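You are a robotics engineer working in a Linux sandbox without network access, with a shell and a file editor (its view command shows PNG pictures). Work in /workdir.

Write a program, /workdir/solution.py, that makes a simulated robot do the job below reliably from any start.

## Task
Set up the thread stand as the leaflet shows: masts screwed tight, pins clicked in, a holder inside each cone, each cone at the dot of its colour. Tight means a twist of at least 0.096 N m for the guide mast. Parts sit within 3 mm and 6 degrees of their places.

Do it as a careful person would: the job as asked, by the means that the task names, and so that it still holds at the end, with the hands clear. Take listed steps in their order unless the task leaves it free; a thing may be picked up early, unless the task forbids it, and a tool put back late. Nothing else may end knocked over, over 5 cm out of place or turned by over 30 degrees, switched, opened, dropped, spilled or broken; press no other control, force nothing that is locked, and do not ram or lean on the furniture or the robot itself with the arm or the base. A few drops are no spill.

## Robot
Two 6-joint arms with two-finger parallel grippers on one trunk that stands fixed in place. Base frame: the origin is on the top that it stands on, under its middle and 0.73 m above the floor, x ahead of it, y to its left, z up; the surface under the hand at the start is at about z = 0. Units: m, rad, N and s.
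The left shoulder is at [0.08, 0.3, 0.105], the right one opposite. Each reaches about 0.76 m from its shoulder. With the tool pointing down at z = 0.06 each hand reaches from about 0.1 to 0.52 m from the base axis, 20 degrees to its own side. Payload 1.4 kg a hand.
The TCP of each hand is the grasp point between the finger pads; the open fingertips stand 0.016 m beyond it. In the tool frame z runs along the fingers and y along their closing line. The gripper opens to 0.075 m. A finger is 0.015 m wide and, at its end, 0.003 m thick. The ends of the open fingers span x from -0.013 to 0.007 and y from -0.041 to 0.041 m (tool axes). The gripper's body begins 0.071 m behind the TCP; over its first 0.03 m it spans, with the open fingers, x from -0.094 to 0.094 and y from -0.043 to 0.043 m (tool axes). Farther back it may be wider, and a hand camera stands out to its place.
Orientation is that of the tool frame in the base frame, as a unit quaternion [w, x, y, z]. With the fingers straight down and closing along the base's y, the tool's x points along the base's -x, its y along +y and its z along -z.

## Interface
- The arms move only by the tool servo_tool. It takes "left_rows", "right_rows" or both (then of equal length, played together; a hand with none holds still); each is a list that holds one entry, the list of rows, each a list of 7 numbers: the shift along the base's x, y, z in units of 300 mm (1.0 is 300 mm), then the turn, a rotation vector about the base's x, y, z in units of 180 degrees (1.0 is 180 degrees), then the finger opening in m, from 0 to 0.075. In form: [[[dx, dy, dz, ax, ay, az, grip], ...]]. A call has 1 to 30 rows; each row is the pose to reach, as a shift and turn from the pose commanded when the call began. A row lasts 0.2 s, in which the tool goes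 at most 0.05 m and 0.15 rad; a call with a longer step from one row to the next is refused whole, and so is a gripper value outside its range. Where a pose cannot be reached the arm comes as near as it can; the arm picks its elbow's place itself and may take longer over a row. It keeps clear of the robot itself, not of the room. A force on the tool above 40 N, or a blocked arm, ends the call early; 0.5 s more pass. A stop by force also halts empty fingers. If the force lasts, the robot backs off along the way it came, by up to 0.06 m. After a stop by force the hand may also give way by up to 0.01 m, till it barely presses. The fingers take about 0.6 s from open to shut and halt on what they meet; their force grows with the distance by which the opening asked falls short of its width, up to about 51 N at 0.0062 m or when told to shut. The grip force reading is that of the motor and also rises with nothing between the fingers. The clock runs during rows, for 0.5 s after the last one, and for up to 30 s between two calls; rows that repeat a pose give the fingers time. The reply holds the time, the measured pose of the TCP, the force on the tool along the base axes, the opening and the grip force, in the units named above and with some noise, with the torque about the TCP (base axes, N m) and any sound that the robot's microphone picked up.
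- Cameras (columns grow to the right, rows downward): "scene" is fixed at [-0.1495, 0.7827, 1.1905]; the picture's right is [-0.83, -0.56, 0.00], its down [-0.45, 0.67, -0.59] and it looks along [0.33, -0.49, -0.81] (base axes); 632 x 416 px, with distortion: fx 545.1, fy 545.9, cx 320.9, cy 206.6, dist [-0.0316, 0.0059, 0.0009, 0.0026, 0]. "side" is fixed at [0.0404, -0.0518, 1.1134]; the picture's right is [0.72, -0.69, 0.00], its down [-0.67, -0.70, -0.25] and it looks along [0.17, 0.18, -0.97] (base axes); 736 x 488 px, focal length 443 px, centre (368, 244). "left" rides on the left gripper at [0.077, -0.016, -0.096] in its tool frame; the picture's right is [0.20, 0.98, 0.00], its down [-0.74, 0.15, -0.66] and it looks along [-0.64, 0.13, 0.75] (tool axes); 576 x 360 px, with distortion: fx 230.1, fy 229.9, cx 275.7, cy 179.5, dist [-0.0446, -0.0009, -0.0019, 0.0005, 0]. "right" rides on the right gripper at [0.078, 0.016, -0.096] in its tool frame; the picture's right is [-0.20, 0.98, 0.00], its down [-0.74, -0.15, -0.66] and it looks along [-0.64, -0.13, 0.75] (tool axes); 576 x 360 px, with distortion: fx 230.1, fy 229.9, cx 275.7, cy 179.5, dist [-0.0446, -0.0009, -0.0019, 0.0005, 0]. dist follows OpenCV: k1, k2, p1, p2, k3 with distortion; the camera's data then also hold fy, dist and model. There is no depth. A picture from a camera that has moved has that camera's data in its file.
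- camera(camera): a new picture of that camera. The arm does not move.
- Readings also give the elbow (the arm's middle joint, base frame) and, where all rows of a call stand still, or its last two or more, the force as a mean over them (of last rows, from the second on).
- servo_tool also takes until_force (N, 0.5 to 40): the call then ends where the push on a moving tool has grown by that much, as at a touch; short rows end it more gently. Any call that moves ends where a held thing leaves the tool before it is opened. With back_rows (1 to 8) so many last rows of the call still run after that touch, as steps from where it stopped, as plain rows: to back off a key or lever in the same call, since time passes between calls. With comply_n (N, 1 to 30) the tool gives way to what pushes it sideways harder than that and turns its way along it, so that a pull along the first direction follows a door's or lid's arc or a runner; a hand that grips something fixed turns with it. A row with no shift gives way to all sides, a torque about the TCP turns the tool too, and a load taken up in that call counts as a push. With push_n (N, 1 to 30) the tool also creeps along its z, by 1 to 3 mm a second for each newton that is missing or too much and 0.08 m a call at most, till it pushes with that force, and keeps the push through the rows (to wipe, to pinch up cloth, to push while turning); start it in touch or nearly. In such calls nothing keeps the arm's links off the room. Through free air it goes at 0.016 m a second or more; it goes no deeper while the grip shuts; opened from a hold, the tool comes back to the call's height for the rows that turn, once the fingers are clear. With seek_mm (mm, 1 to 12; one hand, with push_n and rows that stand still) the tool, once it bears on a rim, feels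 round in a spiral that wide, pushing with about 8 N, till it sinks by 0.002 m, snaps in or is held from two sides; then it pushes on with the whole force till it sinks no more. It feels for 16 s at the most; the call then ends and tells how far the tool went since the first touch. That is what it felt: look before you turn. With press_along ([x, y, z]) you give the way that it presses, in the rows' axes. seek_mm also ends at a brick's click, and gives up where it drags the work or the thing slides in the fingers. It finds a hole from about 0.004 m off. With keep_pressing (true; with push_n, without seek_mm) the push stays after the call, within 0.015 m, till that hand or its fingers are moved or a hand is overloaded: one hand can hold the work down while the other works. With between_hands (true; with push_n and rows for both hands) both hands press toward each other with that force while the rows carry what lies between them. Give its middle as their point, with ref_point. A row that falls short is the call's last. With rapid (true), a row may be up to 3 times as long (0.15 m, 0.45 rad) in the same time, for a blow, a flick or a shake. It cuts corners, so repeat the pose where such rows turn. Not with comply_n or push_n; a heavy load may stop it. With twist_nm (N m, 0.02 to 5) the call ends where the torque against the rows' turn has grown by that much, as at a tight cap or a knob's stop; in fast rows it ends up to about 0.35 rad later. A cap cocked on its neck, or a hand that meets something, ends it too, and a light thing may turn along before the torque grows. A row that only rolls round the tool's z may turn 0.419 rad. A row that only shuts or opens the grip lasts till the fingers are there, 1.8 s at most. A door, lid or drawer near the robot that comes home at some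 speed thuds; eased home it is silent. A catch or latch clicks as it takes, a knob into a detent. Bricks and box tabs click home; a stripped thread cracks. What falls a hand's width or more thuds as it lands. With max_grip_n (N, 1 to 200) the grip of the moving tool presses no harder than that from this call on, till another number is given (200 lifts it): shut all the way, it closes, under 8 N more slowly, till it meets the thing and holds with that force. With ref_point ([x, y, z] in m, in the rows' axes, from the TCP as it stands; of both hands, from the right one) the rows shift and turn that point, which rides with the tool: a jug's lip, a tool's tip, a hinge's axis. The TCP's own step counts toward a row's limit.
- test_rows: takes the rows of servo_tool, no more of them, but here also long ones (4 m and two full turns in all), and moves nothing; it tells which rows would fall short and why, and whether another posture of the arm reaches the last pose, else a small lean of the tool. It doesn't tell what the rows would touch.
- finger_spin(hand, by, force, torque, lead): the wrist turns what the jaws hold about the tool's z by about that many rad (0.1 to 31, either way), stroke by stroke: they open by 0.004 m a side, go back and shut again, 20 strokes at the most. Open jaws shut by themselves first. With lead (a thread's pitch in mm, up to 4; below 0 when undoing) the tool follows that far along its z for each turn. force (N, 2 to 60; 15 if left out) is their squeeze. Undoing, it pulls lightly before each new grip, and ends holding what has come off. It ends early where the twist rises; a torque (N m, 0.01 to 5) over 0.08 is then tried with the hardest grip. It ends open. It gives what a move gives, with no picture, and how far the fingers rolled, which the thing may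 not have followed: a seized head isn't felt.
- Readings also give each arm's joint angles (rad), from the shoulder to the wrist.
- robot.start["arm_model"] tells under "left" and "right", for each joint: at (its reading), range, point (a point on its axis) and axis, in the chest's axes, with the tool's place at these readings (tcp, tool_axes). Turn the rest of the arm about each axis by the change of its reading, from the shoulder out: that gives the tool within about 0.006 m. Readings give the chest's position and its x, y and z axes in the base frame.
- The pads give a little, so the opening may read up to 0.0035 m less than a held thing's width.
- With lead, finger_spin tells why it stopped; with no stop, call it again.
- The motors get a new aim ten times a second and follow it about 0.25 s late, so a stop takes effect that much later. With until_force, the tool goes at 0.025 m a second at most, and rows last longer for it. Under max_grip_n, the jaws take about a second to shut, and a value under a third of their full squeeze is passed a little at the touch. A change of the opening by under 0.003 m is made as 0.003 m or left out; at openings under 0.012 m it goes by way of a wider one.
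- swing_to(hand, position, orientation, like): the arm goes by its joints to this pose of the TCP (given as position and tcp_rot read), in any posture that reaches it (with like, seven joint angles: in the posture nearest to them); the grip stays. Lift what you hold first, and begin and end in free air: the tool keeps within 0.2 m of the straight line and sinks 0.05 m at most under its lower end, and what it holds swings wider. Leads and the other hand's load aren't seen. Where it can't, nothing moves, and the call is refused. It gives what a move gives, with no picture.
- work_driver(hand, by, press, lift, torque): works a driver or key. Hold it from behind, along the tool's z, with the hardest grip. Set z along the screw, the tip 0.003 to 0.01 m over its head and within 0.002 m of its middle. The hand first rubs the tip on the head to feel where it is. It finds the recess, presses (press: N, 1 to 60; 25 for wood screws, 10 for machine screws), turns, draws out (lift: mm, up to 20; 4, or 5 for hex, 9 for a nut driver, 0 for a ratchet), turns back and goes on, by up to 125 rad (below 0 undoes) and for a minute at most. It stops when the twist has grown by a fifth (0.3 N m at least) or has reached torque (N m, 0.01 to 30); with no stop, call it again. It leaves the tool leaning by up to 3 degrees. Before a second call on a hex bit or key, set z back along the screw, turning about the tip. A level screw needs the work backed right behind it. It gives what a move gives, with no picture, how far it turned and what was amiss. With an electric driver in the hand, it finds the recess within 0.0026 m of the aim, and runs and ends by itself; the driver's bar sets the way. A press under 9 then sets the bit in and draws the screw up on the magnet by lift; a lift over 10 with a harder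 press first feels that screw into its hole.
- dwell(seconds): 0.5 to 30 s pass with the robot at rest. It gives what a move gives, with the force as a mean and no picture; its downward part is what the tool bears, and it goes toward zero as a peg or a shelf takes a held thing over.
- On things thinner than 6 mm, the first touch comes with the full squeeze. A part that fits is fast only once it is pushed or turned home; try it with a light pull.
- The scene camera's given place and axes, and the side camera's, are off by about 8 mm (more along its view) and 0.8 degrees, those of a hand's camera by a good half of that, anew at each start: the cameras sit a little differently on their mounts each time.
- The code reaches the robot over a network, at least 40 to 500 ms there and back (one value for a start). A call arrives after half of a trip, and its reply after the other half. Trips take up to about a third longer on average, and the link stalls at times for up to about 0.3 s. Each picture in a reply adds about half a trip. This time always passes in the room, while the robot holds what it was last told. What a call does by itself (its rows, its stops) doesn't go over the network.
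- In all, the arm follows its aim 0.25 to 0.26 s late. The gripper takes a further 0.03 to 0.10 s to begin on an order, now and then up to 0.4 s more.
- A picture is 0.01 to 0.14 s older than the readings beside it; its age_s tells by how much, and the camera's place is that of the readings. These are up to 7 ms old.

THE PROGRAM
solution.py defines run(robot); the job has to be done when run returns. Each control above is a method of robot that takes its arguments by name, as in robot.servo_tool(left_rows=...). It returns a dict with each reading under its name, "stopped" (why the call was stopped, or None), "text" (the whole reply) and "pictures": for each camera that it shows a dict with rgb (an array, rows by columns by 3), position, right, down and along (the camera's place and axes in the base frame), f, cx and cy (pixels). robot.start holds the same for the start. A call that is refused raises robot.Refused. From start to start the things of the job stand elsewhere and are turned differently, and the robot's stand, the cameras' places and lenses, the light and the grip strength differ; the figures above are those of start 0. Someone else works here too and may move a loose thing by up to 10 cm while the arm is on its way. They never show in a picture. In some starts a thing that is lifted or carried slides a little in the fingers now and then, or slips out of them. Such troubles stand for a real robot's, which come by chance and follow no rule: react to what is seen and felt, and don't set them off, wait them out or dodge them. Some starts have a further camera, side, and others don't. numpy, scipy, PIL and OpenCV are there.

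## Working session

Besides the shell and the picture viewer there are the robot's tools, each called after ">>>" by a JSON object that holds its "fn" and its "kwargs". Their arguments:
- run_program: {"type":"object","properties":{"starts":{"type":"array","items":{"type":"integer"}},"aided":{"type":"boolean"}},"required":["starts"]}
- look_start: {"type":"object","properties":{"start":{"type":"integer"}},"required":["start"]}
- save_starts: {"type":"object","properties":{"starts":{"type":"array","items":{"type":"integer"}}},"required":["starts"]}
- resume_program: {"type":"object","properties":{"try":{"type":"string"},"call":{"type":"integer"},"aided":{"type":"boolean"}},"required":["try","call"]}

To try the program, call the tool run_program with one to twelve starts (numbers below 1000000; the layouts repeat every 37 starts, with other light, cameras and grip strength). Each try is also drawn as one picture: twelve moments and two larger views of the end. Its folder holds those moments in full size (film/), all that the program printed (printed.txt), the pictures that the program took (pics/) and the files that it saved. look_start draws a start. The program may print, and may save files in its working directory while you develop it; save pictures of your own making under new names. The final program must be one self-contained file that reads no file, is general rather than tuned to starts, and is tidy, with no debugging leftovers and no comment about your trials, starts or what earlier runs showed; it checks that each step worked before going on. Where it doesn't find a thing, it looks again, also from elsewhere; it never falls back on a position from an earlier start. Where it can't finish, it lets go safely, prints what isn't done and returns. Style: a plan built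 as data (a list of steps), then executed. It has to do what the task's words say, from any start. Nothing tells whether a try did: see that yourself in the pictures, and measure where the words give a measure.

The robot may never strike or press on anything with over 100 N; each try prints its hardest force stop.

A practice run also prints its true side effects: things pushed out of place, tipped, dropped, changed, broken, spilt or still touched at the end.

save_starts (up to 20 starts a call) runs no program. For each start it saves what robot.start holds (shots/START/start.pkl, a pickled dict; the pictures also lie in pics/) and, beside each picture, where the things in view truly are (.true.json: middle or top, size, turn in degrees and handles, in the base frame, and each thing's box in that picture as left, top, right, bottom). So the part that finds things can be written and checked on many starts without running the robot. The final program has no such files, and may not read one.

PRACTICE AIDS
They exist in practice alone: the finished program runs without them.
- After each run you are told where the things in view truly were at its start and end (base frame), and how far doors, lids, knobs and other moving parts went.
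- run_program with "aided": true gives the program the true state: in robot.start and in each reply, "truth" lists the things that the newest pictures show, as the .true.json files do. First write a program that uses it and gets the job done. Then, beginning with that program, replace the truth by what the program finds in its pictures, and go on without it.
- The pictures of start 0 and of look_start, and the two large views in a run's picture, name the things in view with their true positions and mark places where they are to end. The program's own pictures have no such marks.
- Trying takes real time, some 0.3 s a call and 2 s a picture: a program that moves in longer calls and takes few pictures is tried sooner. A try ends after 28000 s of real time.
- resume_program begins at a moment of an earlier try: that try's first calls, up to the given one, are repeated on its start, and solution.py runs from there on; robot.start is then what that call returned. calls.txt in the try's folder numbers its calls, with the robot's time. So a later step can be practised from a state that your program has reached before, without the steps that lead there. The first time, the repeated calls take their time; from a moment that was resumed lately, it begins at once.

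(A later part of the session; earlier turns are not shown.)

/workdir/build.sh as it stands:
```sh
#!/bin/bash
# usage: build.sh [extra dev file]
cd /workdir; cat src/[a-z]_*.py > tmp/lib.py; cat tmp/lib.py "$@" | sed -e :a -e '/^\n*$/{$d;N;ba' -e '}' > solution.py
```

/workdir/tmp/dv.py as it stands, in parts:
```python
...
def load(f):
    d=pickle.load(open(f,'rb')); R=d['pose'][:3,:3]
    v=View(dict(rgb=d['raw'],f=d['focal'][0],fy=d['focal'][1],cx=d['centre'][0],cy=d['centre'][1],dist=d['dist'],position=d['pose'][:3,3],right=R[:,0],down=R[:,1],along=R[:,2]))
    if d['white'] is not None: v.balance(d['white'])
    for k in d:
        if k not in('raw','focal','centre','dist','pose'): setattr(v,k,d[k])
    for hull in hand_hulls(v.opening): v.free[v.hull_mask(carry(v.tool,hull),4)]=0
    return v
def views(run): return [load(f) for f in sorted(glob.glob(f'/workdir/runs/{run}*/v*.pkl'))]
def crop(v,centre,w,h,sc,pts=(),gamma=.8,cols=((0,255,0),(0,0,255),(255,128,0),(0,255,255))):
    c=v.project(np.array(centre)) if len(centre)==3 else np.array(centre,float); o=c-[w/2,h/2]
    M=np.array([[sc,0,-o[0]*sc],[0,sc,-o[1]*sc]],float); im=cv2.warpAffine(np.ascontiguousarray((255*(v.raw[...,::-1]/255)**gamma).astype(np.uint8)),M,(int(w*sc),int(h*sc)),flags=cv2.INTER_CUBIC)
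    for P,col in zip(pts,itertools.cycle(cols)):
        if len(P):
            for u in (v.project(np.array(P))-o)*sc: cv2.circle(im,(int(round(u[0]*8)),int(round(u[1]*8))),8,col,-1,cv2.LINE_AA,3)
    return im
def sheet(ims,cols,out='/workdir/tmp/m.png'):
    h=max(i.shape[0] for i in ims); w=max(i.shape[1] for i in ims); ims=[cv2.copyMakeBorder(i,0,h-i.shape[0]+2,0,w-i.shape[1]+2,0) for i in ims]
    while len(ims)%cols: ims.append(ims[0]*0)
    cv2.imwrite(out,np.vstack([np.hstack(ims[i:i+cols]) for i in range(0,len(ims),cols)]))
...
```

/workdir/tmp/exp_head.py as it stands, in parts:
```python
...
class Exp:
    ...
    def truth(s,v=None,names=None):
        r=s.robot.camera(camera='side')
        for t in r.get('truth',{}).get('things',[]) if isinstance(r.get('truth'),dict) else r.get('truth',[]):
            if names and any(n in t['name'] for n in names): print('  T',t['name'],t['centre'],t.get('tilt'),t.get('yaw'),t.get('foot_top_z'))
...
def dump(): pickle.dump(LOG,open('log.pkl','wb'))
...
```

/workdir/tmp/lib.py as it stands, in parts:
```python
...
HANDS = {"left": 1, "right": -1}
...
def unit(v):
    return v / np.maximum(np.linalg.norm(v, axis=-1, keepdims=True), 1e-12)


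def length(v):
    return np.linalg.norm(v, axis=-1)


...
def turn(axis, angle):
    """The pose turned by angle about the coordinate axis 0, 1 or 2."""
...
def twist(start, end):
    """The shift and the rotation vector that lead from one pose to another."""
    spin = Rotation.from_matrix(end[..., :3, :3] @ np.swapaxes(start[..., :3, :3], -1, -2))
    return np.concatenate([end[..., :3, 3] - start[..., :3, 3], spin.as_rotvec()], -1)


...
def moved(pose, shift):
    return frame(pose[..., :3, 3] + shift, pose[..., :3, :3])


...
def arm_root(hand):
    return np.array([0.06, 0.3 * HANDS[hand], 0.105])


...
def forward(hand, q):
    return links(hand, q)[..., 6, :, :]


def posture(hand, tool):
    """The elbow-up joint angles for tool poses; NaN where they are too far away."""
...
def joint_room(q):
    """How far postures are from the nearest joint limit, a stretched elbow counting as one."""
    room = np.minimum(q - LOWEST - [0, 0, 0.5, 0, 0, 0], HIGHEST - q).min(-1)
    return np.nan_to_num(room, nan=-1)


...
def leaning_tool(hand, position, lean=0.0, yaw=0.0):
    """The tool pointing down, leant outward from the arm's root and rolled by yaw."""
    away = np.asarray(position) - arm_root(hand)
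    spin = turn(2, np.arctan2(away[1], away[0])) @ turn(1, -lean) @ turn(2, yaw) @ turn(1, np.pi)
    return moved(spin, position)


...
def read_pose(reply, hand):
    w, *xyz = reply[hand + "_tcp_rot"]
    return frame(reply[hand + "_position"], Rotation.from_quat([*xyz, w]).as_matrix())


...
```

```bash
cd /workdir && cat tmp/exp_head.py tmp/dry.py tmp/dv.py; cat tmp/e4.py tmp/e12.py tmp/e13.py
```

```text
import pickle,time
np.set_printoptions(precision=1,suppress=True,linewidth=200)
rad=np.radians
class Exp:
    def __init__(s,robot,load=None):
        s.robot=robot; st=robot.start
        if load:
            d=pickle.load(open(load,'rb')); s.eyes=Eyes(d['mounts']); s.eyes.locator.__dict__.update(d['loc']); s.eyes.hues=d['hues']; s.eyes.whites=d['whites']; s.d=d
        else: s.eyes=Eyes({h:inverse(read_pose(st,h))@View(st['pictures'][h]).pose for h in HANDS}); s.d={}
        s.lo=s.eyes.locator; s.arm={h:Arm(robot,h,s.eyes) for h in HANDS}
        if load:
            for h,a in s.arm.items():
                a.__dict__.update(d['arm'][h]); a.stance=Stance(**d['stance'][h])
    def save(s,name,**kw):
        s.d.update(kw); s.d.update(mounts=s.lo.mounts,loc=s.lo.__dict__,hues=s.eyes.hues,whites=s.eyes.whites,arm={h:{k:getattr(a,k) for k in('aim','aim_known','lag','grip','bias','load_at')} for h,a in s.arm.items()},stance={h:a.stance.__dict__ for h,a in s.arm.items()})
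        pickle.dump(s.d,open(name,'wb')); print('saved',name,'t',max(a.reply['t'] for a in s.arm.values()))
    def go(s,h,T,**kw):
        a=s.arm[h]; q=a.solve(T); q0=a.joints
        if a.room(q)<0: print('UNREACHABLE',h,T[:3,3]*1000,q*57.3); return
        n=int(max(abs(q-q0).max()/.07,length(T[:3,3]-a.tool[:3,3])/.03))+2; f=np.linspace(0,1,n+1)[1:]
        r=a.follow(q0+(q-q0)*(f*f*(3-2*f)*.5+f*.5)[:,None],**kw); s.rep(h,None); return r
    def rep(s,h,tag):
        a=s.arm[h]; r=a.reply; extra=[l for l in r['text'].split('\n') if not l.startswith(('t:','left_','right_','chest')) and 'joints allow' not in l]
        if tag or extra or r['stopped']: print(tag,'t',r['t'],'p',a.tool[:3,3]*1000,'F',r[h+'_ft_force'],'M',r[h+'_moment'],'g',r[h+'_grip_width'],r[h+'_grasp_force'],r['stopped'],extra)
    def calib(s):
        for h,a in s.arm.items():
            a.anchor(); p=a.tool[:3,3]+[-.05,0,.07]; a.glide(leaning_tool(h,p,.3),.02)
        for h in ('right','left'):
            sg=HANDS[h]; a=s.arm[h]
            for p,l,y in (([.32,.04*sg+.03,.2],.42,.7),([.3,.0*sg+.05,.2],.4,1.2),([.31,.06*sg+.04,.2],.35,.2),([.33,.02*sg+.04,.19],.4,-.3),([.28,.07*sg+.04,.17],.2,.9),([.29,.04*sg+.04,.1],.1,.8)):
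                s.go(h,leaning_tool(h,np.array(p),l,y*sg)); v=a.look(); print(h,v.plate_met,v.plate_seen,v.mat_met,v.mat_seen)
            a.glide(moved(a.tool,Z*.05)); s.go(h,leaning_tool(h,np.array([.33,.3*sg,.2]),.35))
        print(s.lo['plate']*1000,s.lo.mat[:3,3]*1000,s.lo['stand']*1000)
    def P(s,x,y,z): return moved(s.lo.plate,0)[:3,:3]@[x,y,0]+np.r_[s.lo.plate[:2,3],z]
    def grasp(s,h,pts,place=None,leans=(0,5,10,15,20,25,30,35,40),yaws=range(-40,41,10),m=.03):
        for l in leans:
            for y in sorted(yaws,key=abs):
                away=pts[0]-arm_root(h); R=turn(2,np.arctan2(away[1],away[0])+rad(y))@turn(1,-rad(l))@turn(1,np.pi)
                if s.arm[h].room(s.arm[h].solve(moved(R,np.array(pts)))).min()>m: return l,y,R
    def truth(s,v=None,names=None):
        r=s.robot.camera(camera='side')
        for t in r.get('truth',{}).get('things',[]) if isinstance(r.get('truth'),dict) else r.get('truth',[]):
            if names and any(n in t['name'] for n in names): print('  T',t['name'],t['centre'],t.get('tilt'),t.get('yaw'),t.get('foot_top_z'))
VIEWS=[]
_look=Arm.look
def look(s,*a,**k):
    v=_look(s,*a,**k); lo=s.locator
    pickle.dump(dict(raw=v.raw.astype(np.uint8),focal=v.focal,centre=v.centre,dist=v.dist,pose=v.pose,tool=v.pose@inverse(lo.mount(s.hand)),hand=s.hand,plate=lo.plate,mat=lo.mat,white=s.eyes.whites.get(s.hand),opening=s.stance.opening,t=s.reply['t']),open(f'v{len(VIEWS):03d}.pkl','wb')); VIEWS.append(1); return v
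Arm.look=look
def world12(x):
    x.w=w=World(x.lo,x.arm); P=x.lo.plate
    x.M=M=P@frame([.06,0,-.018])
    d=carry(inverse(x.lo.mat),M[:3,3]); k=np.round(d[:2]/.05)*.05; print('mat shift',d*1000); x.lo.mat=x.lo.mat@frame(np.r_[k,0])
    T=x.lo.mat@inverse(level_pose(.35,.04,0,.009))
    x.masts=[Part(MAST,x.lo.mat@frame([.125,y,0])) for y in(-.07,.07)]
    x.pins=[Part(PIN,x.lo.mat@frame([.09,-.225-.045*k,0])) for k in range(5)]
    x.holders=[Part(HOLDER,T@frame(p)) for p in ([.117,-.201,0],[.226,-.25,.009],[.133,-.389,0],[.322,-.217,.009],[.308,-.31,.009])]
    x.cones=[Part(CONE,T@frame([*p,.009])) for p in ([.396,.262],[.291,.422],[.269,.325],[.417,.428],[.35,.355])]
    x.bar=Part(BAR,x.lo.mat@axis_frame([.06,0,.012],Y))
    w.parts=x.masts+x.pins+x.holders+x.cones+[x.bar]
def travel(x,h,q,held=None,inh=None,without=(),**kw):
    a=x.arm[h]; a.anchor(); room=Room(a,x.w.obstacles(h,(held,)+tuple(without)),a.stance.opening,held.shape if held else None,inh)
    t=time.process_time(); r=room.route(a.joints,q); a.follow(eased(r),**kw); x.rep(h,None)
def vantage(x,h,target,dist,way,n=3000,held=None,inh=None):
    a=x.arm[h]; rng=np.random.default_rng(1); away=target-arm_root(h)
    R=turn(2,np.arctan2(away[1],away[0])+rng.uniform(-1.5,1.5,n))@turn(1,-rng.uniform(-.3,.9,n))@turn(2,rng.uniform(-2,2,n))@turn(1,np.pi)
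    ray=unit(np.c_[rng.uniform(-.75,.75,n),rng.uniform(-.5,.05,n),np.ones(n)])*dist*rng.uniform(.9,1.1,(n,1))
    loc=carry(x.lo.mount(h),ray); T=moved(R,target-(R[:,:3,:3]@loc[...,None])[...,0]); q=a.solve(T); ok=a.room(q)>.05; T,q=T[ok],q[ok]
    C=T@x.lo.mount(h); cost=angle_between(C[:,:3,3]-target,np.array(way,float))+.25*length((q-a.joints)*JOINT_SWEEP)+.5*(1+C[:,2,2])
    o=np.argsort(cost)[:200]; c=Room(a,x.w.obstacles(h,(held,)),a.stance.opening,held.shape if held else None,inh).clearance(q[o]); o=o[c>.018]
    if len(o): return q[o[0]]
PAD=np.array([-.0025,0,.004])
def grip_pose(s,lean,spin): return turn(2,spin)@frame(np.multiply.outer(s,Z))@turn(1,np.pi-lean)@frame(-PAD)
def options(x,h,P,G,lift,opening,without=(),back=.04):
    a=x.arm[h]; T=P@G; Q=a.solve(np.stack([T,moved(T,Z*lift),T@frame(-Z*back)],1)); room=a.room(Q.reshape(-1,6)).reshape(-1,3).min(1); ok=room>.04
    c=np.full(len(T),-1.); c[ok]=Room(a,x.w.obstacles(h,without),opening).clearance(Q[ok].reshape(-1,6)).reshape(-1,3).min(1)
    return np.where(c>.003,np.minimum(room,.25)+np.minimum(c,.008)*10,-1)
def choose(x,h,part,goal,heights,leans,lift1,lift2,opening,sweep=None):
    spins=np.arange(36)*rad(10); L=lattice(heights,rad(np.array(leans)),spins); G=grip_pose(*L.T)
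    A=options(x,h,part.pose,G,lift1,opening).reshape(-1,36); B=options(x,h,goal,G,lift2,opening,(part,)).reshape(-1,36)
    if sweep: B=np.min([np.roll(B,k,1) for k in range(sweep+1)],0)
    sc=np.minimum(A.max(1),B.max(1))-.3*abs(L[::36,1]); sc[np.minimum(A.max(1),B.max(1))<0]=-9; i=sc.argmax(); G=G.reshape(-1,36,4,4)
    print('grasp s',L[i*36,0]*1000,'lean',L[i*36,1]*57.3,A[i].max(),B[i].max(),'spins ok',np.flatnonzero(B[i]>0)*10)
    return G[i,A[i].argmax()],G[i,B[i].argmax()]
def pick(x,h,part,G,opening,lift,grip=0.,**kw):
    a=x.arm[h]; T=part.pose@G; a.hold(1,opening); travel(x,h,a.solve(T@frame(-Z*.04))); a.look(); T=part.pose@G
    a.glide(T); a.look(); print('miss',a.settle(T,.001)*1000); a.look(); print('miss',a.settle(T,.001)*1000); inh=inverse(a.tool)@part.pose; a.hold(2,grip,**kw); x.rep(h,'shut')
    d=carry(inh,Z*G[2,3]); print('in hand',d*1000,inh[:3,2]*1000); inh=nudge(inh,np.r_[0,0,0,np.cross(inh[:3,2],-Y*inh[1,2])]); inh[1,3]=0; x.held=[carry(inh,box_corners([-1,-1,0],[1,1,1])*[part.shape.frusta[0,2]+.002,part.shape.frusta[0,2]+.002,part.shape.height])]
    a.look(x.held); a.glide(moved(a.tool,Z*lift),.008); x.rep(h,'lift'); a.look(x.held); return inh
def landing(a,point,target,up=Z):
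    """levers of the joints on where the point lands when the shoulder alone lowers it, and the miss"""
    F=a.locator.stand@links(a.hand,a.joints); tip=carry(F[6],point); J=joint_twists(F,tip); drop=J[:3,1]/-(J[:3,1]@up)
    flat=np.eye(3)+np.outer(drop,up); return J,flat,flat@(target-tip),(tip-target)@up
def aim_at(a,point,target,axis,tol=.0004,hover=.003,tries=14,verbose=False):
    for n in range(tries):
        J,flat,miss,height=landing(a,point,target); ax=a.tool[:3,:3]@axis; tilt=np.cross(ax,Z)
        if verbose: print('  aim',miss[:2]*1000,round(height*1000,1),tilt*57.3)
        if length(miss)<tol and height>.0008 and length(tilt)<.025: break
        levers=np.r_[flat@J[:3],.15*J[2:3],.015*J[3:5]]; wanted=np.r_[miss,.15*(hover-height),.015*tilt[:2]]
        opts=[]
        for chosen in itertools.product((0,1),repeat=6):
            if not any(chosen): continue
            step=np.linalg.lstsq(np.r_[levers*chosen,.008*np.eye(6)],np.r_[wanted,np.zeros(6)],rcond=None)[0]
            jerk=length(levers.T)*chosen*np.where(step*a.stance.heading>0,.0012,.002)
            low=max(0,.0015-height-J[2]@step)
            opts.append((length(levers@step-wanted)**2+jerk@jerk+(.008*length(step))**2+low**2,step.tolist()))
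        step=np.array(min(opts)[1]); behind=(a.aim-a.stance.q)*np.sign(step); lead=np.where(behind>.6*a.lag,behind,a.lag)*np.sign(step); q0=a.stance.q
        a.send([np.where(abs(step)>1e-4,a.stance.q+step+lead,a.aim)])
        if verbose: print('     want',step*1000,'got',(a.stance.q-q0)*1000,'behind',(a.aim-a.stance.q)*1000)
    return n,length(miss)*1000
def drop(a,point,depth,rows=4):
    F=a.locator.stand@links(a.hand,a.joints); J=joint_twists(F,carry(F[6],point)); d=depth/-J[2,1]; s=np.sign(d)
    aims=np.tile(a.aim,(rows,1)); aims[:,1]=a.stance.q[1]+s*a.lag[1]+d*np.arange(1,rows+1)/rows; a.send(aims)
LOG=[]
_read=Arm.read
def read(s,r):
    out=_read(s,r); h=s.hand; LOG.append(dict(h=h,t=r['t'],aim=np.array(s.aim),q=s.stance.q.copy(),**{k:np.array(r[h+'_'+k]) for k in('position','tcp_rot','elbow','joint angles','ft_force','moment','grip_width')})); return out
Arm.read=read
def dump(): pickle.dump(LOG,open('log.pkl','wb'))
def words(r): return [l for l in r['text'].split('\n') if l and not l.startswith(('t:','left_','right_','chest')) and 'joints allow' not in l]
def peck(x,h,inh,goal,mouth,capture=.0011,most=30,depth=.005,sunk=.0025):
    a=x.arm[h]; f=inh[:3,3]; P=lambda: inverse(goal())@a.tool@inh; T=lambda o,z: goal()@frame(np.r_[o,z])@inverse(inh)
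    grid=lattice(span(.005,.00025),span(.005,.00025)); odds=(1+(length(grid)/.0012)**2)**-2.5; bias=np.zeros(3)
    a.glide(T([0,0],mouth+.005),.004); bias-=P()[:3,3]-[0,0,mouth+.005]; print(' hover',P()[:3,3]*1000); a.look(x.held)
    for k in range(most):
        o=grid[cv2.GaussianBlur(odds.reshape(41,41),(0,0),3).argmax()]
        a.glide(T(o+bias[:2],mouth+.010+bias[2]),.008); a.glide(T(o+bias[:2],mouth-depth+bias[2]),.004); p=P()
        print(' peck',k,o*1000,p[:3,3]*1000,p[:2,2]*57.3,a.reply[h+'_ft_force'][2],words(a.reply))
        if p[2,3]<mouth-sunk: return True
        bias[:2]-=.5*(p[:2,3]-o); odds*=1-.9/(1+(length(grid-p[:2,3])/capture)**6)
def prep(x,h,inh,goal,tag):
    a=x.arm[h]; p=inverse(goal())@a.tool@inh; r=a.reply; print(tag,p[:3,3]*1000,p[:2,2]*57.3,r[h+'_ft_force'],r['stopped'],words(r)); return p
# kinematic dry run of solution.py: python3 dry.py state.pkl
import sys,os,pickle,runpy,numpy as np,time
from scipy.spatial.transform import Rotation
os.makedirs('/tmp/dry',exist_ok=True); os.chdir('/tmp/dry')
G=runpy.run_path('/workdir/solution.py'); G=G['run'].__globals__
st=pickle.load(open('/workdir/shots/12/start.pkl','rb')); d=pickle.load(open(sys.argv[1],'rb'))
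class R:
    class Refused(Exception): pass
    def __init__(s):
        s.T={h:G['forward'](h,d['stance'][h]['q']) for h in('left','right')}; s.g={h:d['stance'][h]['opening'] for h in s.T}; s.t=0; s.n=0; s.start=s.reply()
    def reply(s):
        r=dict(st,stopped=None,text='t:',t=s.t); s.n+=1
        for h,T in s.T.items():
            x=Rotation.from_matrix(T[:3,:3]).as_quat(); r[h+'_position']=T[:3,3].tolist(); r[h+'_tcp_rot']=[x[3],*x[:3]]; r[h+'_grip_width']=s.g[h]
        return r
    def servo_tool(s,**k):
        for h in s.T:
            if h+'_rows' in k: r=np.array(k[h+'_rows'][0]); s.T[h]=G['nudge'](s.T[h],r[-1,:6]*([.3]*3+[np.pi]*3)); s.g[h]=r[-1,6]; s.t+=.2*len(r)+.7
        return s.reply()
    def swing_to(s,hand,position,orientation,like): return s.reply()
    def finger_spin(s,**k): return s.reply()
    def dwell(s,**k): return s.reply()
    def camera(s,camera): return dict(pictures=st['pictures'])
def take_in(s,view,hand,stance,held=()):
    view.hand,view.pose=hand,s.locator.camera(hand,stance); view.plate_seen=view.plate_met=view.mat_seen=view.mat_met=0
G['Eyes'].take_in=take_in; G['Exp'].save=lambda s,*a,**k:s.d.update(k)
t=time.time(); r=R(); G['run'](r); print('calls',r.n,'t',r.t,'cpu',time.time()-t)
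import sys,pickle,glob,time; sys.path.insert(0,'/workdir/tmp')
from lib import *
np.set_printoptions(precision=1,suppress=True,linewidth=200)
def load(f):
    d=pickle.load(open(f,'rb')); R=d['pose'][:3,:3]
    v=View(dict(rgb=d['raw'],f=d['focal'][0],fy=d['focal'][1],cx=d['centre'][0],cy=d['centre'][1],dist=d['dist'],position=d['pose'][:3,3],right=R[:,0],down=R[:,1],along=R[:,2]))
    if d['white'] is not None: v.balance(d['white'])
    for k in d:
        if k not in('raw','focal','centre','dist','pose'): setattr(v,k,d[k])
    for hull in hand_hulls(v.opening): v.free[v.hull_mask(carry(v.tool,hull),4)]=0
    return v
def views(run): return [load(f) for f in sorted(glob.glob(f'/workdir/runs/{run}*/v*.pkl'))]
def crop(v,centre,w,h,sc,pts=(),gamma=.8,cols=((0,255,0),(0,0,255),(255,128,0),(0,255,255))):
    c=v.project(np.array(centre)) if len(centre)==3 else np.array(centre,float); o=c-[w/2,h/2]
    M=np.array([[sc,0,-o[0]*sc],[0,sc,-o[1]*sc]],float); im=cv2.warpAffine(np.ascontiguousarray((255*(v.raw[...,::-1]/255)**gamma).astype(np.uint8)),M,(int(w*sc),int(h*sc)),flags=cv2.INTER_CUBIC)
    for P,col in zip(pts,itertools.cycle(cols)):
        if len(P):
            for u in (v.project(np.array(P))-o)*sc: cv2.circle(im,(int(round(u[0]*8)),int(round(u[1]*8))),8,col,-1,cv2.LINE_AA,3)
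    return im
def sheet(ims,cols,out='/workdir/tmp/m.png'):
    h=max(i.shape[0] for i in ims); w=max(i.shape[1] for i in ims); ims=[cv2.copyMakeBorder(i,0,h-i.shape[0]+2,0,w-i.shape[1]+2,0) for i in ims]
    while len(ims)%cols: ims.append(ims[0]*0)
    cv2.imwrite(out,np.vstack([np.hstack(ims[i:i+cols]) for i in range(0,len(ims),cols)]))
def rings(T,rz,n=24): return carry(T,np.concatenate([circle(n)*r+Z*z for r,z in rz]))
def run(robot):
    x=Exp(robot,'/workdir/tmp/s_cal.pkl'); world12(x); x.save('/workdir/tmp/s_cal2.pkl')
    def tour(h,target,dist,ways):
        for w in ways:
            q=vantage(x,h,target,dist,w)
            if q is None: print('none',w); continue
            travel(x,h,q,rest=1); v=x.arm[h].look(); print(len(VIEWS)-1,h,(v.eye-target)*1000,v.plate_met,v.plate_seen,v.mat_met,v.mat_seen)
    W=[(-1,0,.7),(0,-1,.7),(0,1,.7),(-1,-1,.6),(-1,1,.6),(0,0,1)]
    tour('right',x.P(.042,-.15,.035),.12,W+[(1,0,1)])
    tour('right',x.masts[0].foot+Z*.07,.17,W[:5])
    tour('right',x.masts[0].foot+Z*.01,.12,W[:2])
    tour('right',x.pins[1].foot+Z*.04,.14,W)
    tour('right',x.holders[1].foot+Z*.014,.12,W)
    tour('right',x.bar.foot-Y*.13,.12,W[3:])
    travel(x,'right',x.arm['right'].solve(leaning_tool('right',np.array([.3,-.33,.2]),.35)))
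    tour('left',x.P(.042,.15,.035),.12,W)
    tour('left',x.cones[2].foot+Z*.04,.17,W)
    tour('left',x.masts[1].foot+Z*.07,.17,W[:3])
def run(robot):
    x=Exp(robot,'/workdir/tmp/s_pins.pkl'); world12(x)
    for k,j in ((0,2),(1,1),(2,0)): x.pins[k].pose=x.lo.plate@frame(HOLES[j]*[1,1,0]-Z*.012)
    for h,m,j,s,op,g,pin in (('right',x.holders[3],2,.017,.045,20,0),('right',x.holders[4],1,.017,.045,20,1),('left',x.cones[0],2,.06,.062,20,0)):
        a=x.arm[h]; goal=lambda: x.lo.plate@frame(HOLES[j]*[1,1,0])
        G1,G2=choose(x,h,m,goal(),[s],range(-40,41,5),.03,.07,op)
        inh=pick(x,h,m,G1,op,.03,max_grip_n=g)@G1@inverse(G2); a.stance.load=m.shape.mass; a.load_at=inh[:3,3]/2
        travel(x,h,a.solve(goal()@frame(Z*.072)@inverse(inh)),m,inh); a.look(x.held)
        if not peck(x,h,inh,goal,.056,capture=.002,depth=.008,sunk=.005): break
        for z in (.03,.012,.006,.002,-.002,-.005):
            a.glide(goal()@frame(Z*z)@inverse(inh),.006); p=prep(x,h,inh,goal,z)
        a.look(x.held); a.glide(a.tool); a.hold(2,op); a.stance.load=0; a.glide(a.tool@frame(-Z*.03)); a.glide(moved(a.tool,Z*.03)); a.look(); print('plate',x.lo['plate']*1000)
        m.pose=goal()
        if j==1: travel(x,'right',a.solve(leaning_tool('right',np.array([.3,-.33,.2]),.35)))
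    x.save('/workdir/tmp/s_cone.pkl')
def run(robot):
    x=Exp(robot,'/workdir/tmp/s_cal2.pkl'); world12(x); h='left'; a=x.arm[h]; op=.062
    for m,g in ((x.cones[0],20),(x.cones[1],20),(x.cones[4],35),(x.cones[3],200)):
        G1,G2=choose(x,h,m,m.pose,[.06],range(-40,41,5),.06,.06,op)
        inh=pick(x,h,m,G1,op,.005,max_grip_n=g); out=[]
        for k in range(8):
            a.glide(m.pose@frame(Z*(.02+.04*(k%2)))@inverse(inh),.02); out.append(a.stance.opening*1000)
        print(g,np.array(out),a.reply[h+'_grasp_force'],(a.aim-a.stance.q)*1000)
        a.glide(m.pose@frame(Z*(out[0]-out[-1])*.005)@inverse(inh),.006); a.hold(2,op); a.glide(a.tool@frame(-Z*.05))
```

View /workdir/start0/pics/000_scene.png

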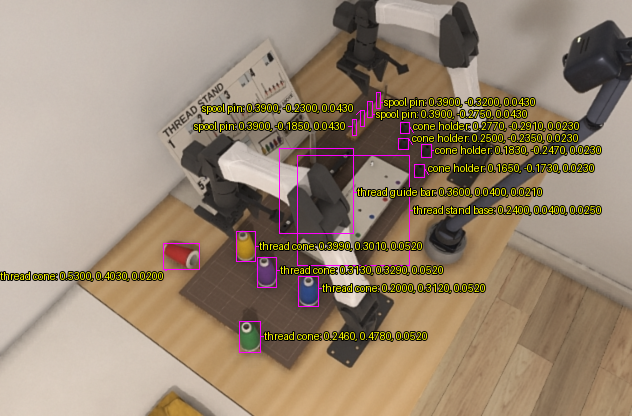

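View /workdir/start0/pics/000_side.png

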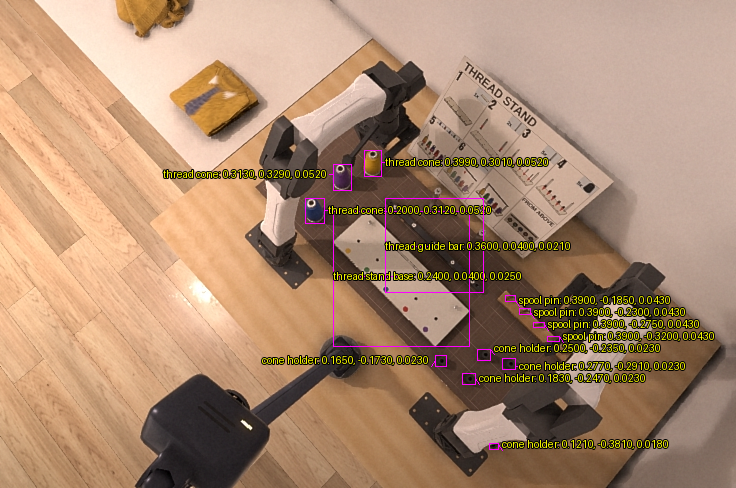

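```bash
cd /workdir && ./build.sh && cat > tmp/p0.py <<'E'
from dv import *
V=views('013')
print(len(V))
ims=[crop(V[i],(288,180),576,360,.85) for i in (0,7,9,14,17,20,26,30,33)]
sheet(ims,3)
E
cd tmp && python3 p0.py; ls /workdir/runs
```

```text
39
003_start12
004_start12
004_start13
004_start49
005_start12
006_start12
006_start13
007_start12
008_start12
009_start12
010_start12
011_start12
012_start12
013_start12
014_start12
015_start12
016_start12
017_start12
018_start12
019_start12
020_start12
021_start12
022_start12
023_start12
024_start12
```

View /workdir/tmp/m.png

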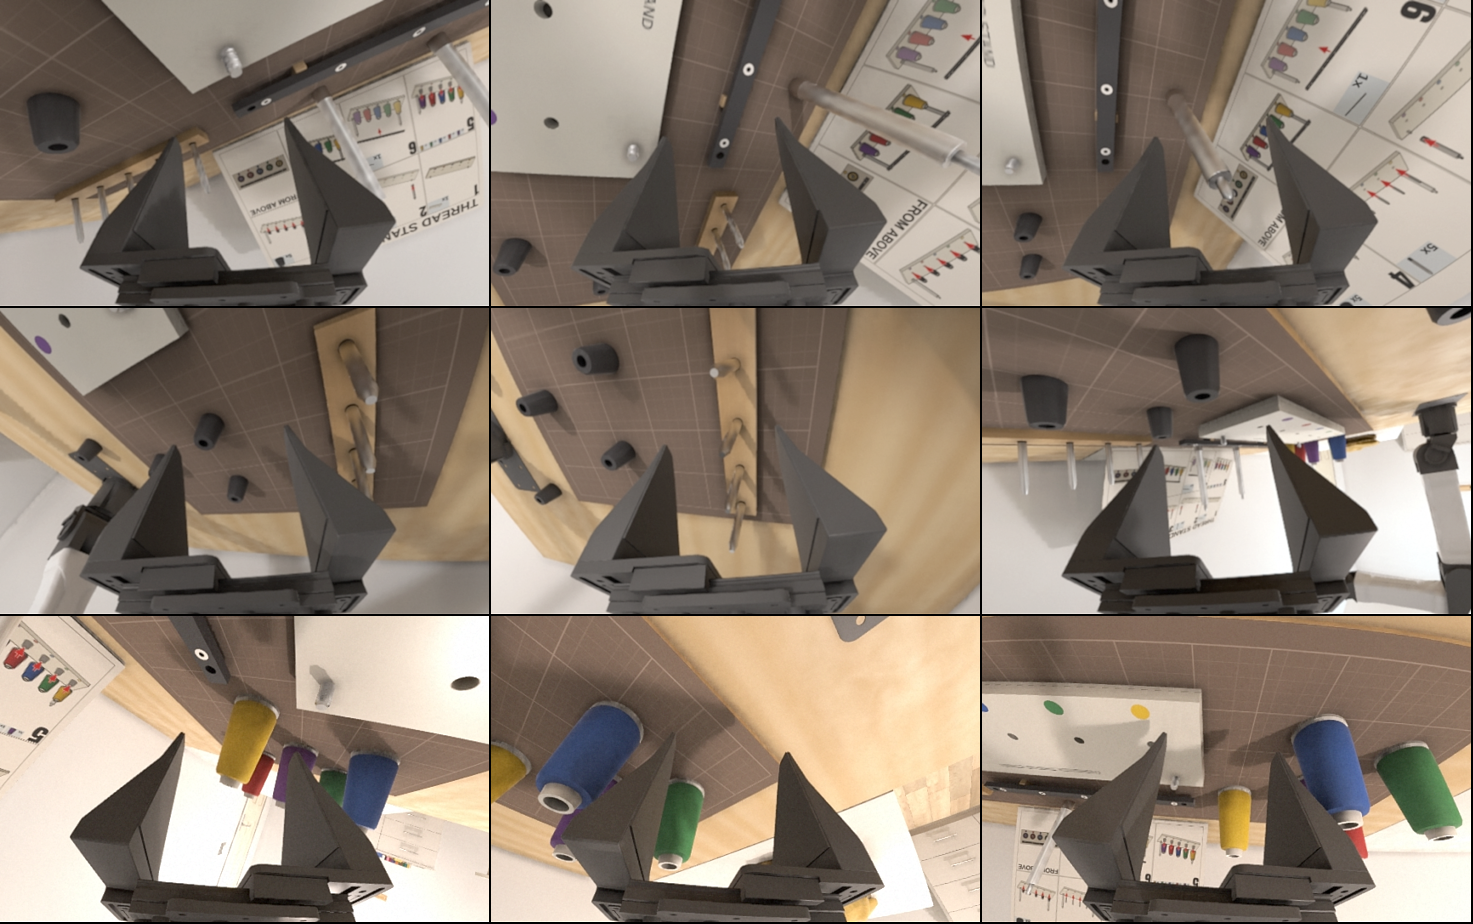

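```bash
cd /workdir && ls shots/0 shots/0/pics | head -30; python3 - <<'E'
import json
d=json.load(open('/workdir/shots/0/pics/000_scene.true.json'))
print(type(d), d.keys() if isinstance(d,dict) else len(d))
th=d['things'] if isinstance(d,dict) else d
for t in th:
    if t['name'] in ('thread cone','cone holder','thread stand base'): print({k:v for k,v in t.items() if k not in('box',)})
E
```

```text
shots/0:
pics
start.pkl

shots/0/pics:
000_left.json
000_left.png
000_left.true.json
000_right.json
000_right.png
000_right.true.json
000_scene.json
000_scene.png
000_scene.true.json
000_side.json
000_side.png
000_side.true.json
<class 'dict'> dict_keys(['time_s', 'things'])
{'name': 'thread stand base', 'centre': [0.24, 0.04, 0.025], 'size': [0.36, 0.12, 0.032], 'yaw': -90.0, 'tilt': 0, 'foot_top_z': [0.009, 0.041]}
{'name': 'cone holder', 'centre': [0.165, -0.173, 0.023], 'size': [0.026, 0.026, 0.028], 'yaw': -15.0, 'tilt': 0, 'foot_top_z': [0.009, 0.037]}
{'name': 'thread cone', 'centre': [0.399, 0.301, 0.052], 'size': [0.048, 0.048, 0.085], 'yaw': 44.0, 'tilt': 0, 'foot_top_z': [0.009, 0.094]}
{'name': 'cone holder', 'centre': [0.183, -0.247, 0.023], 'size': [0.026, 0.026, 0.028], 'yaw': 14.0, 'tilt': 0, 'foot_top_z': [0.009, 0.037]}
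{'name': 'thread cone', 'centre': [0.246, 0.478, 0.052], 'size': [0.048, 0.048, 0.085], 'yaw': 127.0, 'tilt': 0, 'foot_top_z': [0.009, 0.094]}
{'name': 'cone holder', 'centre': [0.121, -0.381, 0.018], 'size': [0.026, 0.026, 0.028], 'yaw': 44.0, 'tilt': 24, 'foot_top_z': [-0.002, 0.038]}
{'name': 'thread cone', 'centre': [0.2, 0.312, 0.052], 'size': [0.048, 0.048, 0.085], 'yaw': -166.0, 'tilt': 0, 'foot_top_z': [0.009, 0.094]}
{'name': 'cone holder', 'centre': [0.25, -0.235, 0.023], 'size': [0.026, 0.026, 0.028], 'yaw': 149.0, 'tilt': 0, 'foot_top_z': [0.009, 0.037]}
{'name': 'thread cone', 'centre': [0.53, 0.403, 0.02], 'size': [0.048, 0.048, 0.085], 'yaw': -81.0, 'tilt': 95, 'foot_top_z': [-0.012, 0.051]}
{'name': 'cone holder', 'centre': [0.277, -0.291, 0.023], 'size': [0.026, 0.026, 0.028], 'yaw': -81.0, 'tilt': 0, 'foot_top_z': [0.009, 0.037]}
{'name': 'thread cone', 'centre': [0.313, 0.329, 0.052], 'size': [0.048, 0.048, 0.085], 'yaw': 144.0, 'tilt': 0, 'foot_top_z': [0.009, 0.094]}
```

```bash
cd /workdir && cat > tmp/lay.py <<'E'
import json,glob,numpy as np
def layout(s):
    out={}
    for f in sorted(glob.glob(f'/workdir/shots/{s}/pics/*.true.json')):
        for t in json.load(open(f))['things']: out[(t['name'],tuple(t['centre']))]=t
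    g=lambda n:[t for (k,_),t in out.items() if k==n]
    return dict(plate=g('thread stand base')[0],bar=g('thread guide bar'),holders=g('cone holder'),cones=g('thread cone'),pins=g('spool pin'))
if __name__=='__main__':
    for s in range(37):
        L=layout(s); p=L['plate']; b=L['bar'][0]
        f=lambda t:'%d,%d'%(t['centre'][0]*1000,t['centre'][1]*1000)+('/%d'%t['tilt'] if t['tilt'] else '')
        odd=[t for t in L['holders'] if t['tilt'] or t['foot_top_z'][0]<.005]; oc=[t for t in L['cones'] if t['tilt'] or t['foot_top_z'][0]<.005]
        print(s,'P',f(p),int(p['yaw']),'B',f(b),int(b['yaw']),len(L['holders']),len(L['cones']),'H',*map(f,odd),'C',*map(f,oc))
E
python3 tmp/lay.py
```

```text
0 P 240,40 -90 B 360,40 -90 5 5 H 121,-381/24 C 530,403/95
1 P 242,136 -90 B 362,136 -90 5 5 H 6,-77 C 539,524/95
2 P 290,90 -90 B 410,90 -90 5 5 H 140,-121 68,-164 172,-336/25 C
3 P 290,-210 -90 B 410,-210 -90 5 5 H 52,-423 46,-525 C
4 P 290,-110 -90 B 410,-110 -90 5 5 H 140,-406 74,-507 C
5 P 290,90 -90 B 410,90 -90 5 5 H 138,-167 5,-190 C 568,486/95
6 P 290,40 -90 B 410,40 -90 5 5 H 126,-219 C 121,461/95
7 P 290,90 -90 B 410,90 -90 5 5 H 81,-162 C 583,477/95
8 P 258,257 92 B 410,190 -90 5 5 H 91,-111 C 408,696/95
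9 P 201,67 -89 B 358,85 -90 5 5 H 104,-190/96 C 112,458/15
10 P 290,-110 -90 B 410,-110 -90 5 5 H 110,-458 C
11 P 288,-111 -91 B 408,-113 -91 5 5 H 36,-463 C
12 P 290,40 -90 B 410,40 -90 5 5 H 117,-201 133,-389 C
13 P 290,90 -90 B 410,90 -90 5 5 H 104,-131 C
14 P 290,-210 -90 B 410,-210 -90 5 5 H 157,-488 63,-611 C
15 P 280,19 -88 B 400,23 -88 5 5 H 156,-229/96 C 190,512/95
16 P 290,90 -90 B 410,90 -90 5 5 H 120,-138 C 584,457/95
17 P 240,90 -90 B 360,90 -90 5 5 H 105,-150 C
18 P 240,140 -90 B 360,140 -90 5 5 H 74,-71 C
19 P 240,140 -90 B 360,140 -90 5 5 H 42,-102 -36,-134 C 190,642/95
20 P 293,72 96 B 410,90 -90 5 5 H 140,-270 C
21 P 254,-12 85 B 405,-27 -92 5 5 H C
22 P 290,-110 -90 B 410,-110 -90 5 5 H 154,-390 50,-445 C 457,393/95
23 P 242,81 -91 B 362,79 -91 5 5 H 24,-148 C 366,589/95
24 P 290,-110 -90 B 410,-110 -90 5 5 H 78,-449 C 119,119
25 P 290,140 -90 B 410,140 -90 5 5 H 169,-124 C
26 P 244,130 90 B 410,140 -90 5 5 H C 577,406/95
27 P 285,78 -90 B 405,78 -90 5 5 H 108,-187 C
28 P 298,79 -90 B 418,79 -90 5 5 H 56,-135 133,-155 170,-323/96 C
29 P 290,-110 -90 B 410,-110 -90 5 5 H 107,-403 C
30 P 290,-110 -90 B 410,-110 -90 5 5 H 158,-351/96 50,-497 C 255,401/95
31 P 241,29 -89 B 360,32 -89 5 5 H C 524,331/95
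32 P 292,91 -90 B 412,91 -90 5 5 H 120,-151 C 121,511/95
33 P 290,90 -90 B 410,90 -90 5 5 H 84,-147 C 215,594/95
34 P 253,-106 67 B 410,-110 -90 5 5 H 154,-346 62,-467 C
35 P 298,82 -100 B 410,90 -90 5 5 H 100,-127 C 230,600/95
36 P 266,52 -74 B 410,90 -90 5 5 H C 142,459
```

```bash
cd /workdir
cat > tmp/e14.py <<'E'
def run(robot):
    h='right'; T0=read_pose(robot.start,h)
    def test(Ts):
        rows=np.c_[twist(T0,np.array(Ts))/([.3]*3+[np.pi]*3),np.full(len(Ts),.05)]
        try: r=robot.test_rows(right_rows=[rows.tolist()])
        except robot.Refused as e: return 'REFUSED '+str(e)
        return r
    L=lambda p,l=0,y=0: leaning_tool(h,np.array(p),l,y)
    r=test([L([.3,-.2,.1])]); print({k:v for k,v in r.items() if k!='pictures'})
    for Ts in ([L([.26,-.23,.03])],[L([.006,-.077,.02])],[L([.2,-.1,.1]),L([.1,-.1,.1]),L([.006,-.077,.1]),L([.2,-.1,.1]),L([.15,-.3,.03]),L([.3,-.3,.03])],[L([.3,-.3,-.05])],[L([.121,-.381,.02],-.5,0)],[L([.121,-.381,.02],-.2,1.5)]):
        r=test(Ts); print(r if isinstance(r,str) else r['text']); print('--')
    print(robot.start['arm_model'].keys(), [k for k in robot.start])
E
./build.sh tmp/exp_head.py tmp/e14.py
```

```text
(no output)
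```

>>> {"fn": "run_program", "kwargs": {"starts": [12]}}

```text
start 12: the program ran to its end; ended at 1 s after 7 calls; force stops 0; side effects: none; picture: runs/025_start12/film.png
truly, at the start (base frame, m): thread stand base middle [0.29, 0.04, 0.025], turned -90.0 degrees; cone holder middle [0.117, -0.201, 0.014], turned -143.0 degrees; thread cone middle [0.396, 0.262, 0.052], turned -15.0 degrees; cone holder middle [0.226, -0.25, 0.023], turned -1.0 degrees; thread cone middle [0.291, 0.422, 0.052], turned 86.0 degrees; cone holder middle [0.133, -0.389, 0.014], turned 141.0 degrees; thread cone middle [0.269, 0.325, 0.052], turned -27.0 degrees; cone holder middle [0.322, -0.217, 0.023], turned -171.0 degrees; thread cone middle [0.417, 0.428, 0.052], turned -114.0 degrees; cone holder middle [0.308, -0.31, 0.023], turned -3.0 degrees; thread cone middle [0.35, 0.355, 0.052], turned -90.0 degrees; thread guide bar middle [0.41, 0.04, 0.021], turned -90.0 degrees; spool pin middle [0.44, -0.185, 0.043], turned -90.0 degrees; spool pin middle [0.44, -0.23, 0.043], turned -90.0 degrees; spool pin middle [0.44, -0.275, 0.043], turned -90.0 degrees; spool pin middle [0.44, -0.32, 0.043], turned -90.0 degrees
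truly, at the end (base frame, m): thread stand base middle [0.29, 0.04, 0.025], turned -90.0 degrees; cone holder middle [0.117, -0.201, 0.014], turned -143.0 degrees; thread cone middle [0.396, 0.262, 0.052], turned -15.0 degrees; cone holder middle [0.226, -0.25, 0.023], turned -1.0 degrees; thread cone middle [0.291, 0.422, 0.052], turned 86.0 degrees; cone holder middle [0.133, -0.389, 0.014], turned 141.0 degrees; thread cone middle [0.269, 0.325, 0.052], turned -27.0 degrees; cone holder middle [0.322, -0.217, 0.023], turned -171.0 degrees; thread cone middle [0.417, 0.428, 0.052], turned -114.0 degrees; cone holder middle [0.308, -0.31, 0.023], turned -3.0 degrees; thread cone middle [0.35, 0.355, 0.052], turned -90.0 degrees; thread guide bar middle [0.41, 0.04, 0.021], turned -90.0 degrees; spool pin middle [0.44, -0.185, 0.043], turned -90.0 degrees; spool pin middle [0.44, -0.23, 0.043], turned -90.0 degrees; spool pin middle [0.44, -0.275, 0.043], turned -90.0 degrees; spool pin middle [0.44, -0.32, 0.043], turned -90.0 degrees
{'stopped': None, 'text': 'every row is in reach', 'every row is in reach': ''}
every row is in reach
--
right hand would fall short: row 1 (row 1: the arm would meet the robot's body; short by 0.085 m and 0.332 rad; no clear posture reaches the last pose from here)
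--
right hand would fall short: row 3, 4, 5, 6 (row 3: the arm would meet the robot's body; short by 0.058 m and 0.262 rad; another posture of the arm reaches the last pose)
--
every row is in reach
--
right hand would fall short: row 1 (row 1: the arm would meet the robot's body; short by 0.008 m and 0.035 rad; no clear posture reaches the last pose from here; it does with the tool turned by [-0.14, 0.192, 0.122] rad about the base axes)
--
right hand would fall short: row 1 (row 1: the arm would meet the robot's body; short by 0.032 m and 0.07 rad; no clear posture reaches the last pose from here)
--
dict_keys(['left', 'right']) ['stopped', 'text', 't', 'left_position', 'left_tcp_rot', 'left_ft_force', 'left_moment', 'left_grip_width', 'left_grasp_force', 'left_joint angles', 'left_elbow', 'right_position', 'right_tcp_rot', 'right_ft_force', 'right_moment', 'right_grip_width', 'right_grasp_force', 'right_joint angles', 'right_elbow', 'chest position', 'chest axes', 'pictures', 'arm_model']
```

```bash
cd /workdir && cat > tmp/e14.py <<'E'
import re
def run(robot):
    rng=np.random.default_rng(0); out=[]
    for h,N in (('right',420),('left',80)):
        T0=read_pose(robot.start,h); sg=-HANDS[h]; n=0
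        while n<N:
            if rng.random()<.5: p=np.array([rng.uniform(-.08,.14),rng.uniform(-.16,0.02)*sg,rng.uniform(0.01,.14)])
            else:
                a=rng.uniform(-2.3,2.3); r=rng.uniform(.03,.16); p=arm_root(h)*[1,1,0]+[r*np.cos(a),r*np.sin(a),rng.uniform(.005,.12)]
            away=p-arm_root(h); az=np.arctan2(away[1],away[0])
            T=moved(turn(2,az)@turn(0,rng.uniform(-.6,.6))@turn(1,-rng.uniform(-.7,.7))@turn(2,rng.uniform(-2,2))@turn(1,np.pi),p)
            q=posture(h,T)
            if joint_room(q)<.05: continue
            v=moved(T,np.array([np.cos(az),np.sin(az),0])*(.12 if length(away[:2])<.17 else -0.0)+Z*.03)
            if length(p[:2])<.17: v=moved(T,unit(np.r_[.06,-.3*sg,0]-p*[1,1,0])*.03+X*.13)
            qv=posture(h,v)
            if joint_room(qv)<.05: continue
            q0=posture(h,T0); Q=np.r_[np.linspace(q0,qv,9)[1:],np.linspace(qv,q,23)[1:]]; g=rng.choice([.02,.045,.075])
            rows=np.c_[twist(T0,forward(h,Q))/([.3]*3+[np.pi]*3),np.full(len(Q),g)]
            try: t=robot.test_rows(**{h+'_rows':[rows.tolist()]})['text']
            except robot.Refused as e: t='REFUSED '+str(e)
            out.append((h,Q,g,t)); n+=1
    pickle.dump(out,open('probe.pkl','wb')); print(len(out))
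E
./build.sh tmp/exp_head.py tmp/e14.py
```

```text
(no output)
```

>>> {"fn": "run_program", "kwargs": {"starts": [12]}}

```text
start 12: the program ran to its end; ended at 102 s after 500 calls; force stops 0; side effects: none; picture: runs/026_start12/film.png
truly, at the start (base frame, m): thread stand base middle [0.29, 0.04, 0.025], turned -90.0 degrees; cone holder middle [0.117, -0.201, 0.014], turned -143.0 degrees; thread cone middle [0.396, 0.262, 0.052], turned -15.0 degrees; cone holder middle [0.226, -0.25, 0.023], turned -1.0 degrees; thread cone middle [0.291, 0.422, 0.052], turned 86.0 degrees; cone holder middle [0.133, -0.389, 0.014], turned 141.0 degrees; thread cone middle [0.269, 0.325, 0.052], turned -27.0 degrees; cone holder middle [0.322, -0.217, 0.023], turned -171.0 degrees; thread cone middle [0.417, 0.428, 0.052], turned -114.0 degrees; cone holder middle [0.308, -0.31, 0.023], turned -3.0 degrees; thread cone middle [0.35, 0.355, 0.052], turned -90.0 degrees; thread guide bar middle [0.41, 0.04, 0.021], turned -90.0 degrees; spool pin middle [0.44, -0.185, 0.043], turned -90.0 degrees; spool pin middle [0.44, -0.23, 0.043], turned -90.0 degrees; spool pin middle [0.44, -0.275, 0.043], turned -90.0 degrees; spool pin middle [0.44, -0.32, 0.043], turned -90.0 degrees
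truly, at the end (base frame, m): thread stand base middle [0.29, 0.04, 0.025], turned -90.0 degrees; cone holder middle [0.117, -0.201, 0.014], turned -143.0 degrees; thread cone middle [0.396, 0.262, 0.052], turned -15.0 degrees; cone holder middle [0.226, -0.25, 0.023], turned -1.0 degrees; thread cone middle [0.291, 0.422, 0.052], turned 86.0 degrees; cone holder middle [0.133, -0.389, 0.014], turned 141.0 degrees; thread cone middle [0.269, 0.325, 0.052], turned -27.0 degrees; cone holder middle [0.322, -0.217, 0.023], turned -171.0 degrees; thread cone middle [0.417, 0.428, 0.052], turned -114.0 degrees; cone holder middle [0.308, -0.31, 0.023], turned -3.0 degrees; thread cone middle [0.35, 0.355, 0.052], turned -90.0 degrees; thread guide bar middle [0.41, 0.04, 0.021], turned -90.0 degrees; spool pin middle [0.44, -0.185, 0.043], turned -90.0 degrees; spool pin middle [0.44, -0.23, 0.043], turned -90.0 degrees; spool pin middle [0.44, -0.275, 0.043], turned -90.0 degrees; spool pin middle [0.44, -0.32, 0.043], turned -90.0 degrees
500
```

```bash
cd /workdir && python3 - <<'E'
import pickle,re,collections
o=pickle.load(open('/workdir/runs/026_start12/probe.pkl','rb'))
c=collections.Counter(re.sub(r'[-\d.]+(, [-\d.]+)*','#',t) for h,Q,g,t in o)
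for k,v in c.most_common(12): print(v,k)
E
```

```text
160 every row is in reach
153 right hand would fall short: row # (row #: the arm would meet the robot's body; short by # m and # rad; no clear posture reaches the last pose from here)
91 right hand would fall short: row # (row #: the arm would meet the robot's body; short by # m and # rad; no clear posture reaches the last pose from here; it does with the tool turned by [#] rad about the base axes)
25 left hand would fall short: row # (row #: the arm would meet the robot's body; short by # m and # rad; no clear posture reaches the last pose from here)
23 left hand would fall short: row # (row #: the arm would meet the robot's body; short by # m and # rad; no clear posture reaches the last pose from here; it does with the tool turned by [#] rad about the base axes)
19 right hand would fall short: row # (row #: the arm would meet the robot's body; short by # m and # rad; another posture of the arm reaches the last pose)
9 right hand would fall short: row # (row #: joint # at its end (# is at the shoulder); short by # m and # rad; no clear posture reaches the last pose from here)
6 left hand would fall short: row # (row #: the arm would meet the robot's body; short by # m and # rad; another posture of the arm reaches the last pose)
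5 right hand would fall short: row # (row #: joint # at its end (# is at the shoulder); short by # m and # rad; another posture of the arm reaches the last pose)
4 right hand would fall short: row # (row #: joint # at its end (# is at the shoulder); short by # m and # rad; no clear posture reaches the last pose from here; it does with the tool turned by [#] rad about the base axes)
2 left hand would fall short: row # (row #: joint # at its end (# is at the shoulder); short by # m and # rad; no clear posture reaches the last pose from here)
2 left hand would fall short: row # (row #: joint # at its end (# is at the shoulder); short by # m and # rad; another posture of the arm reaches the last pose)
```

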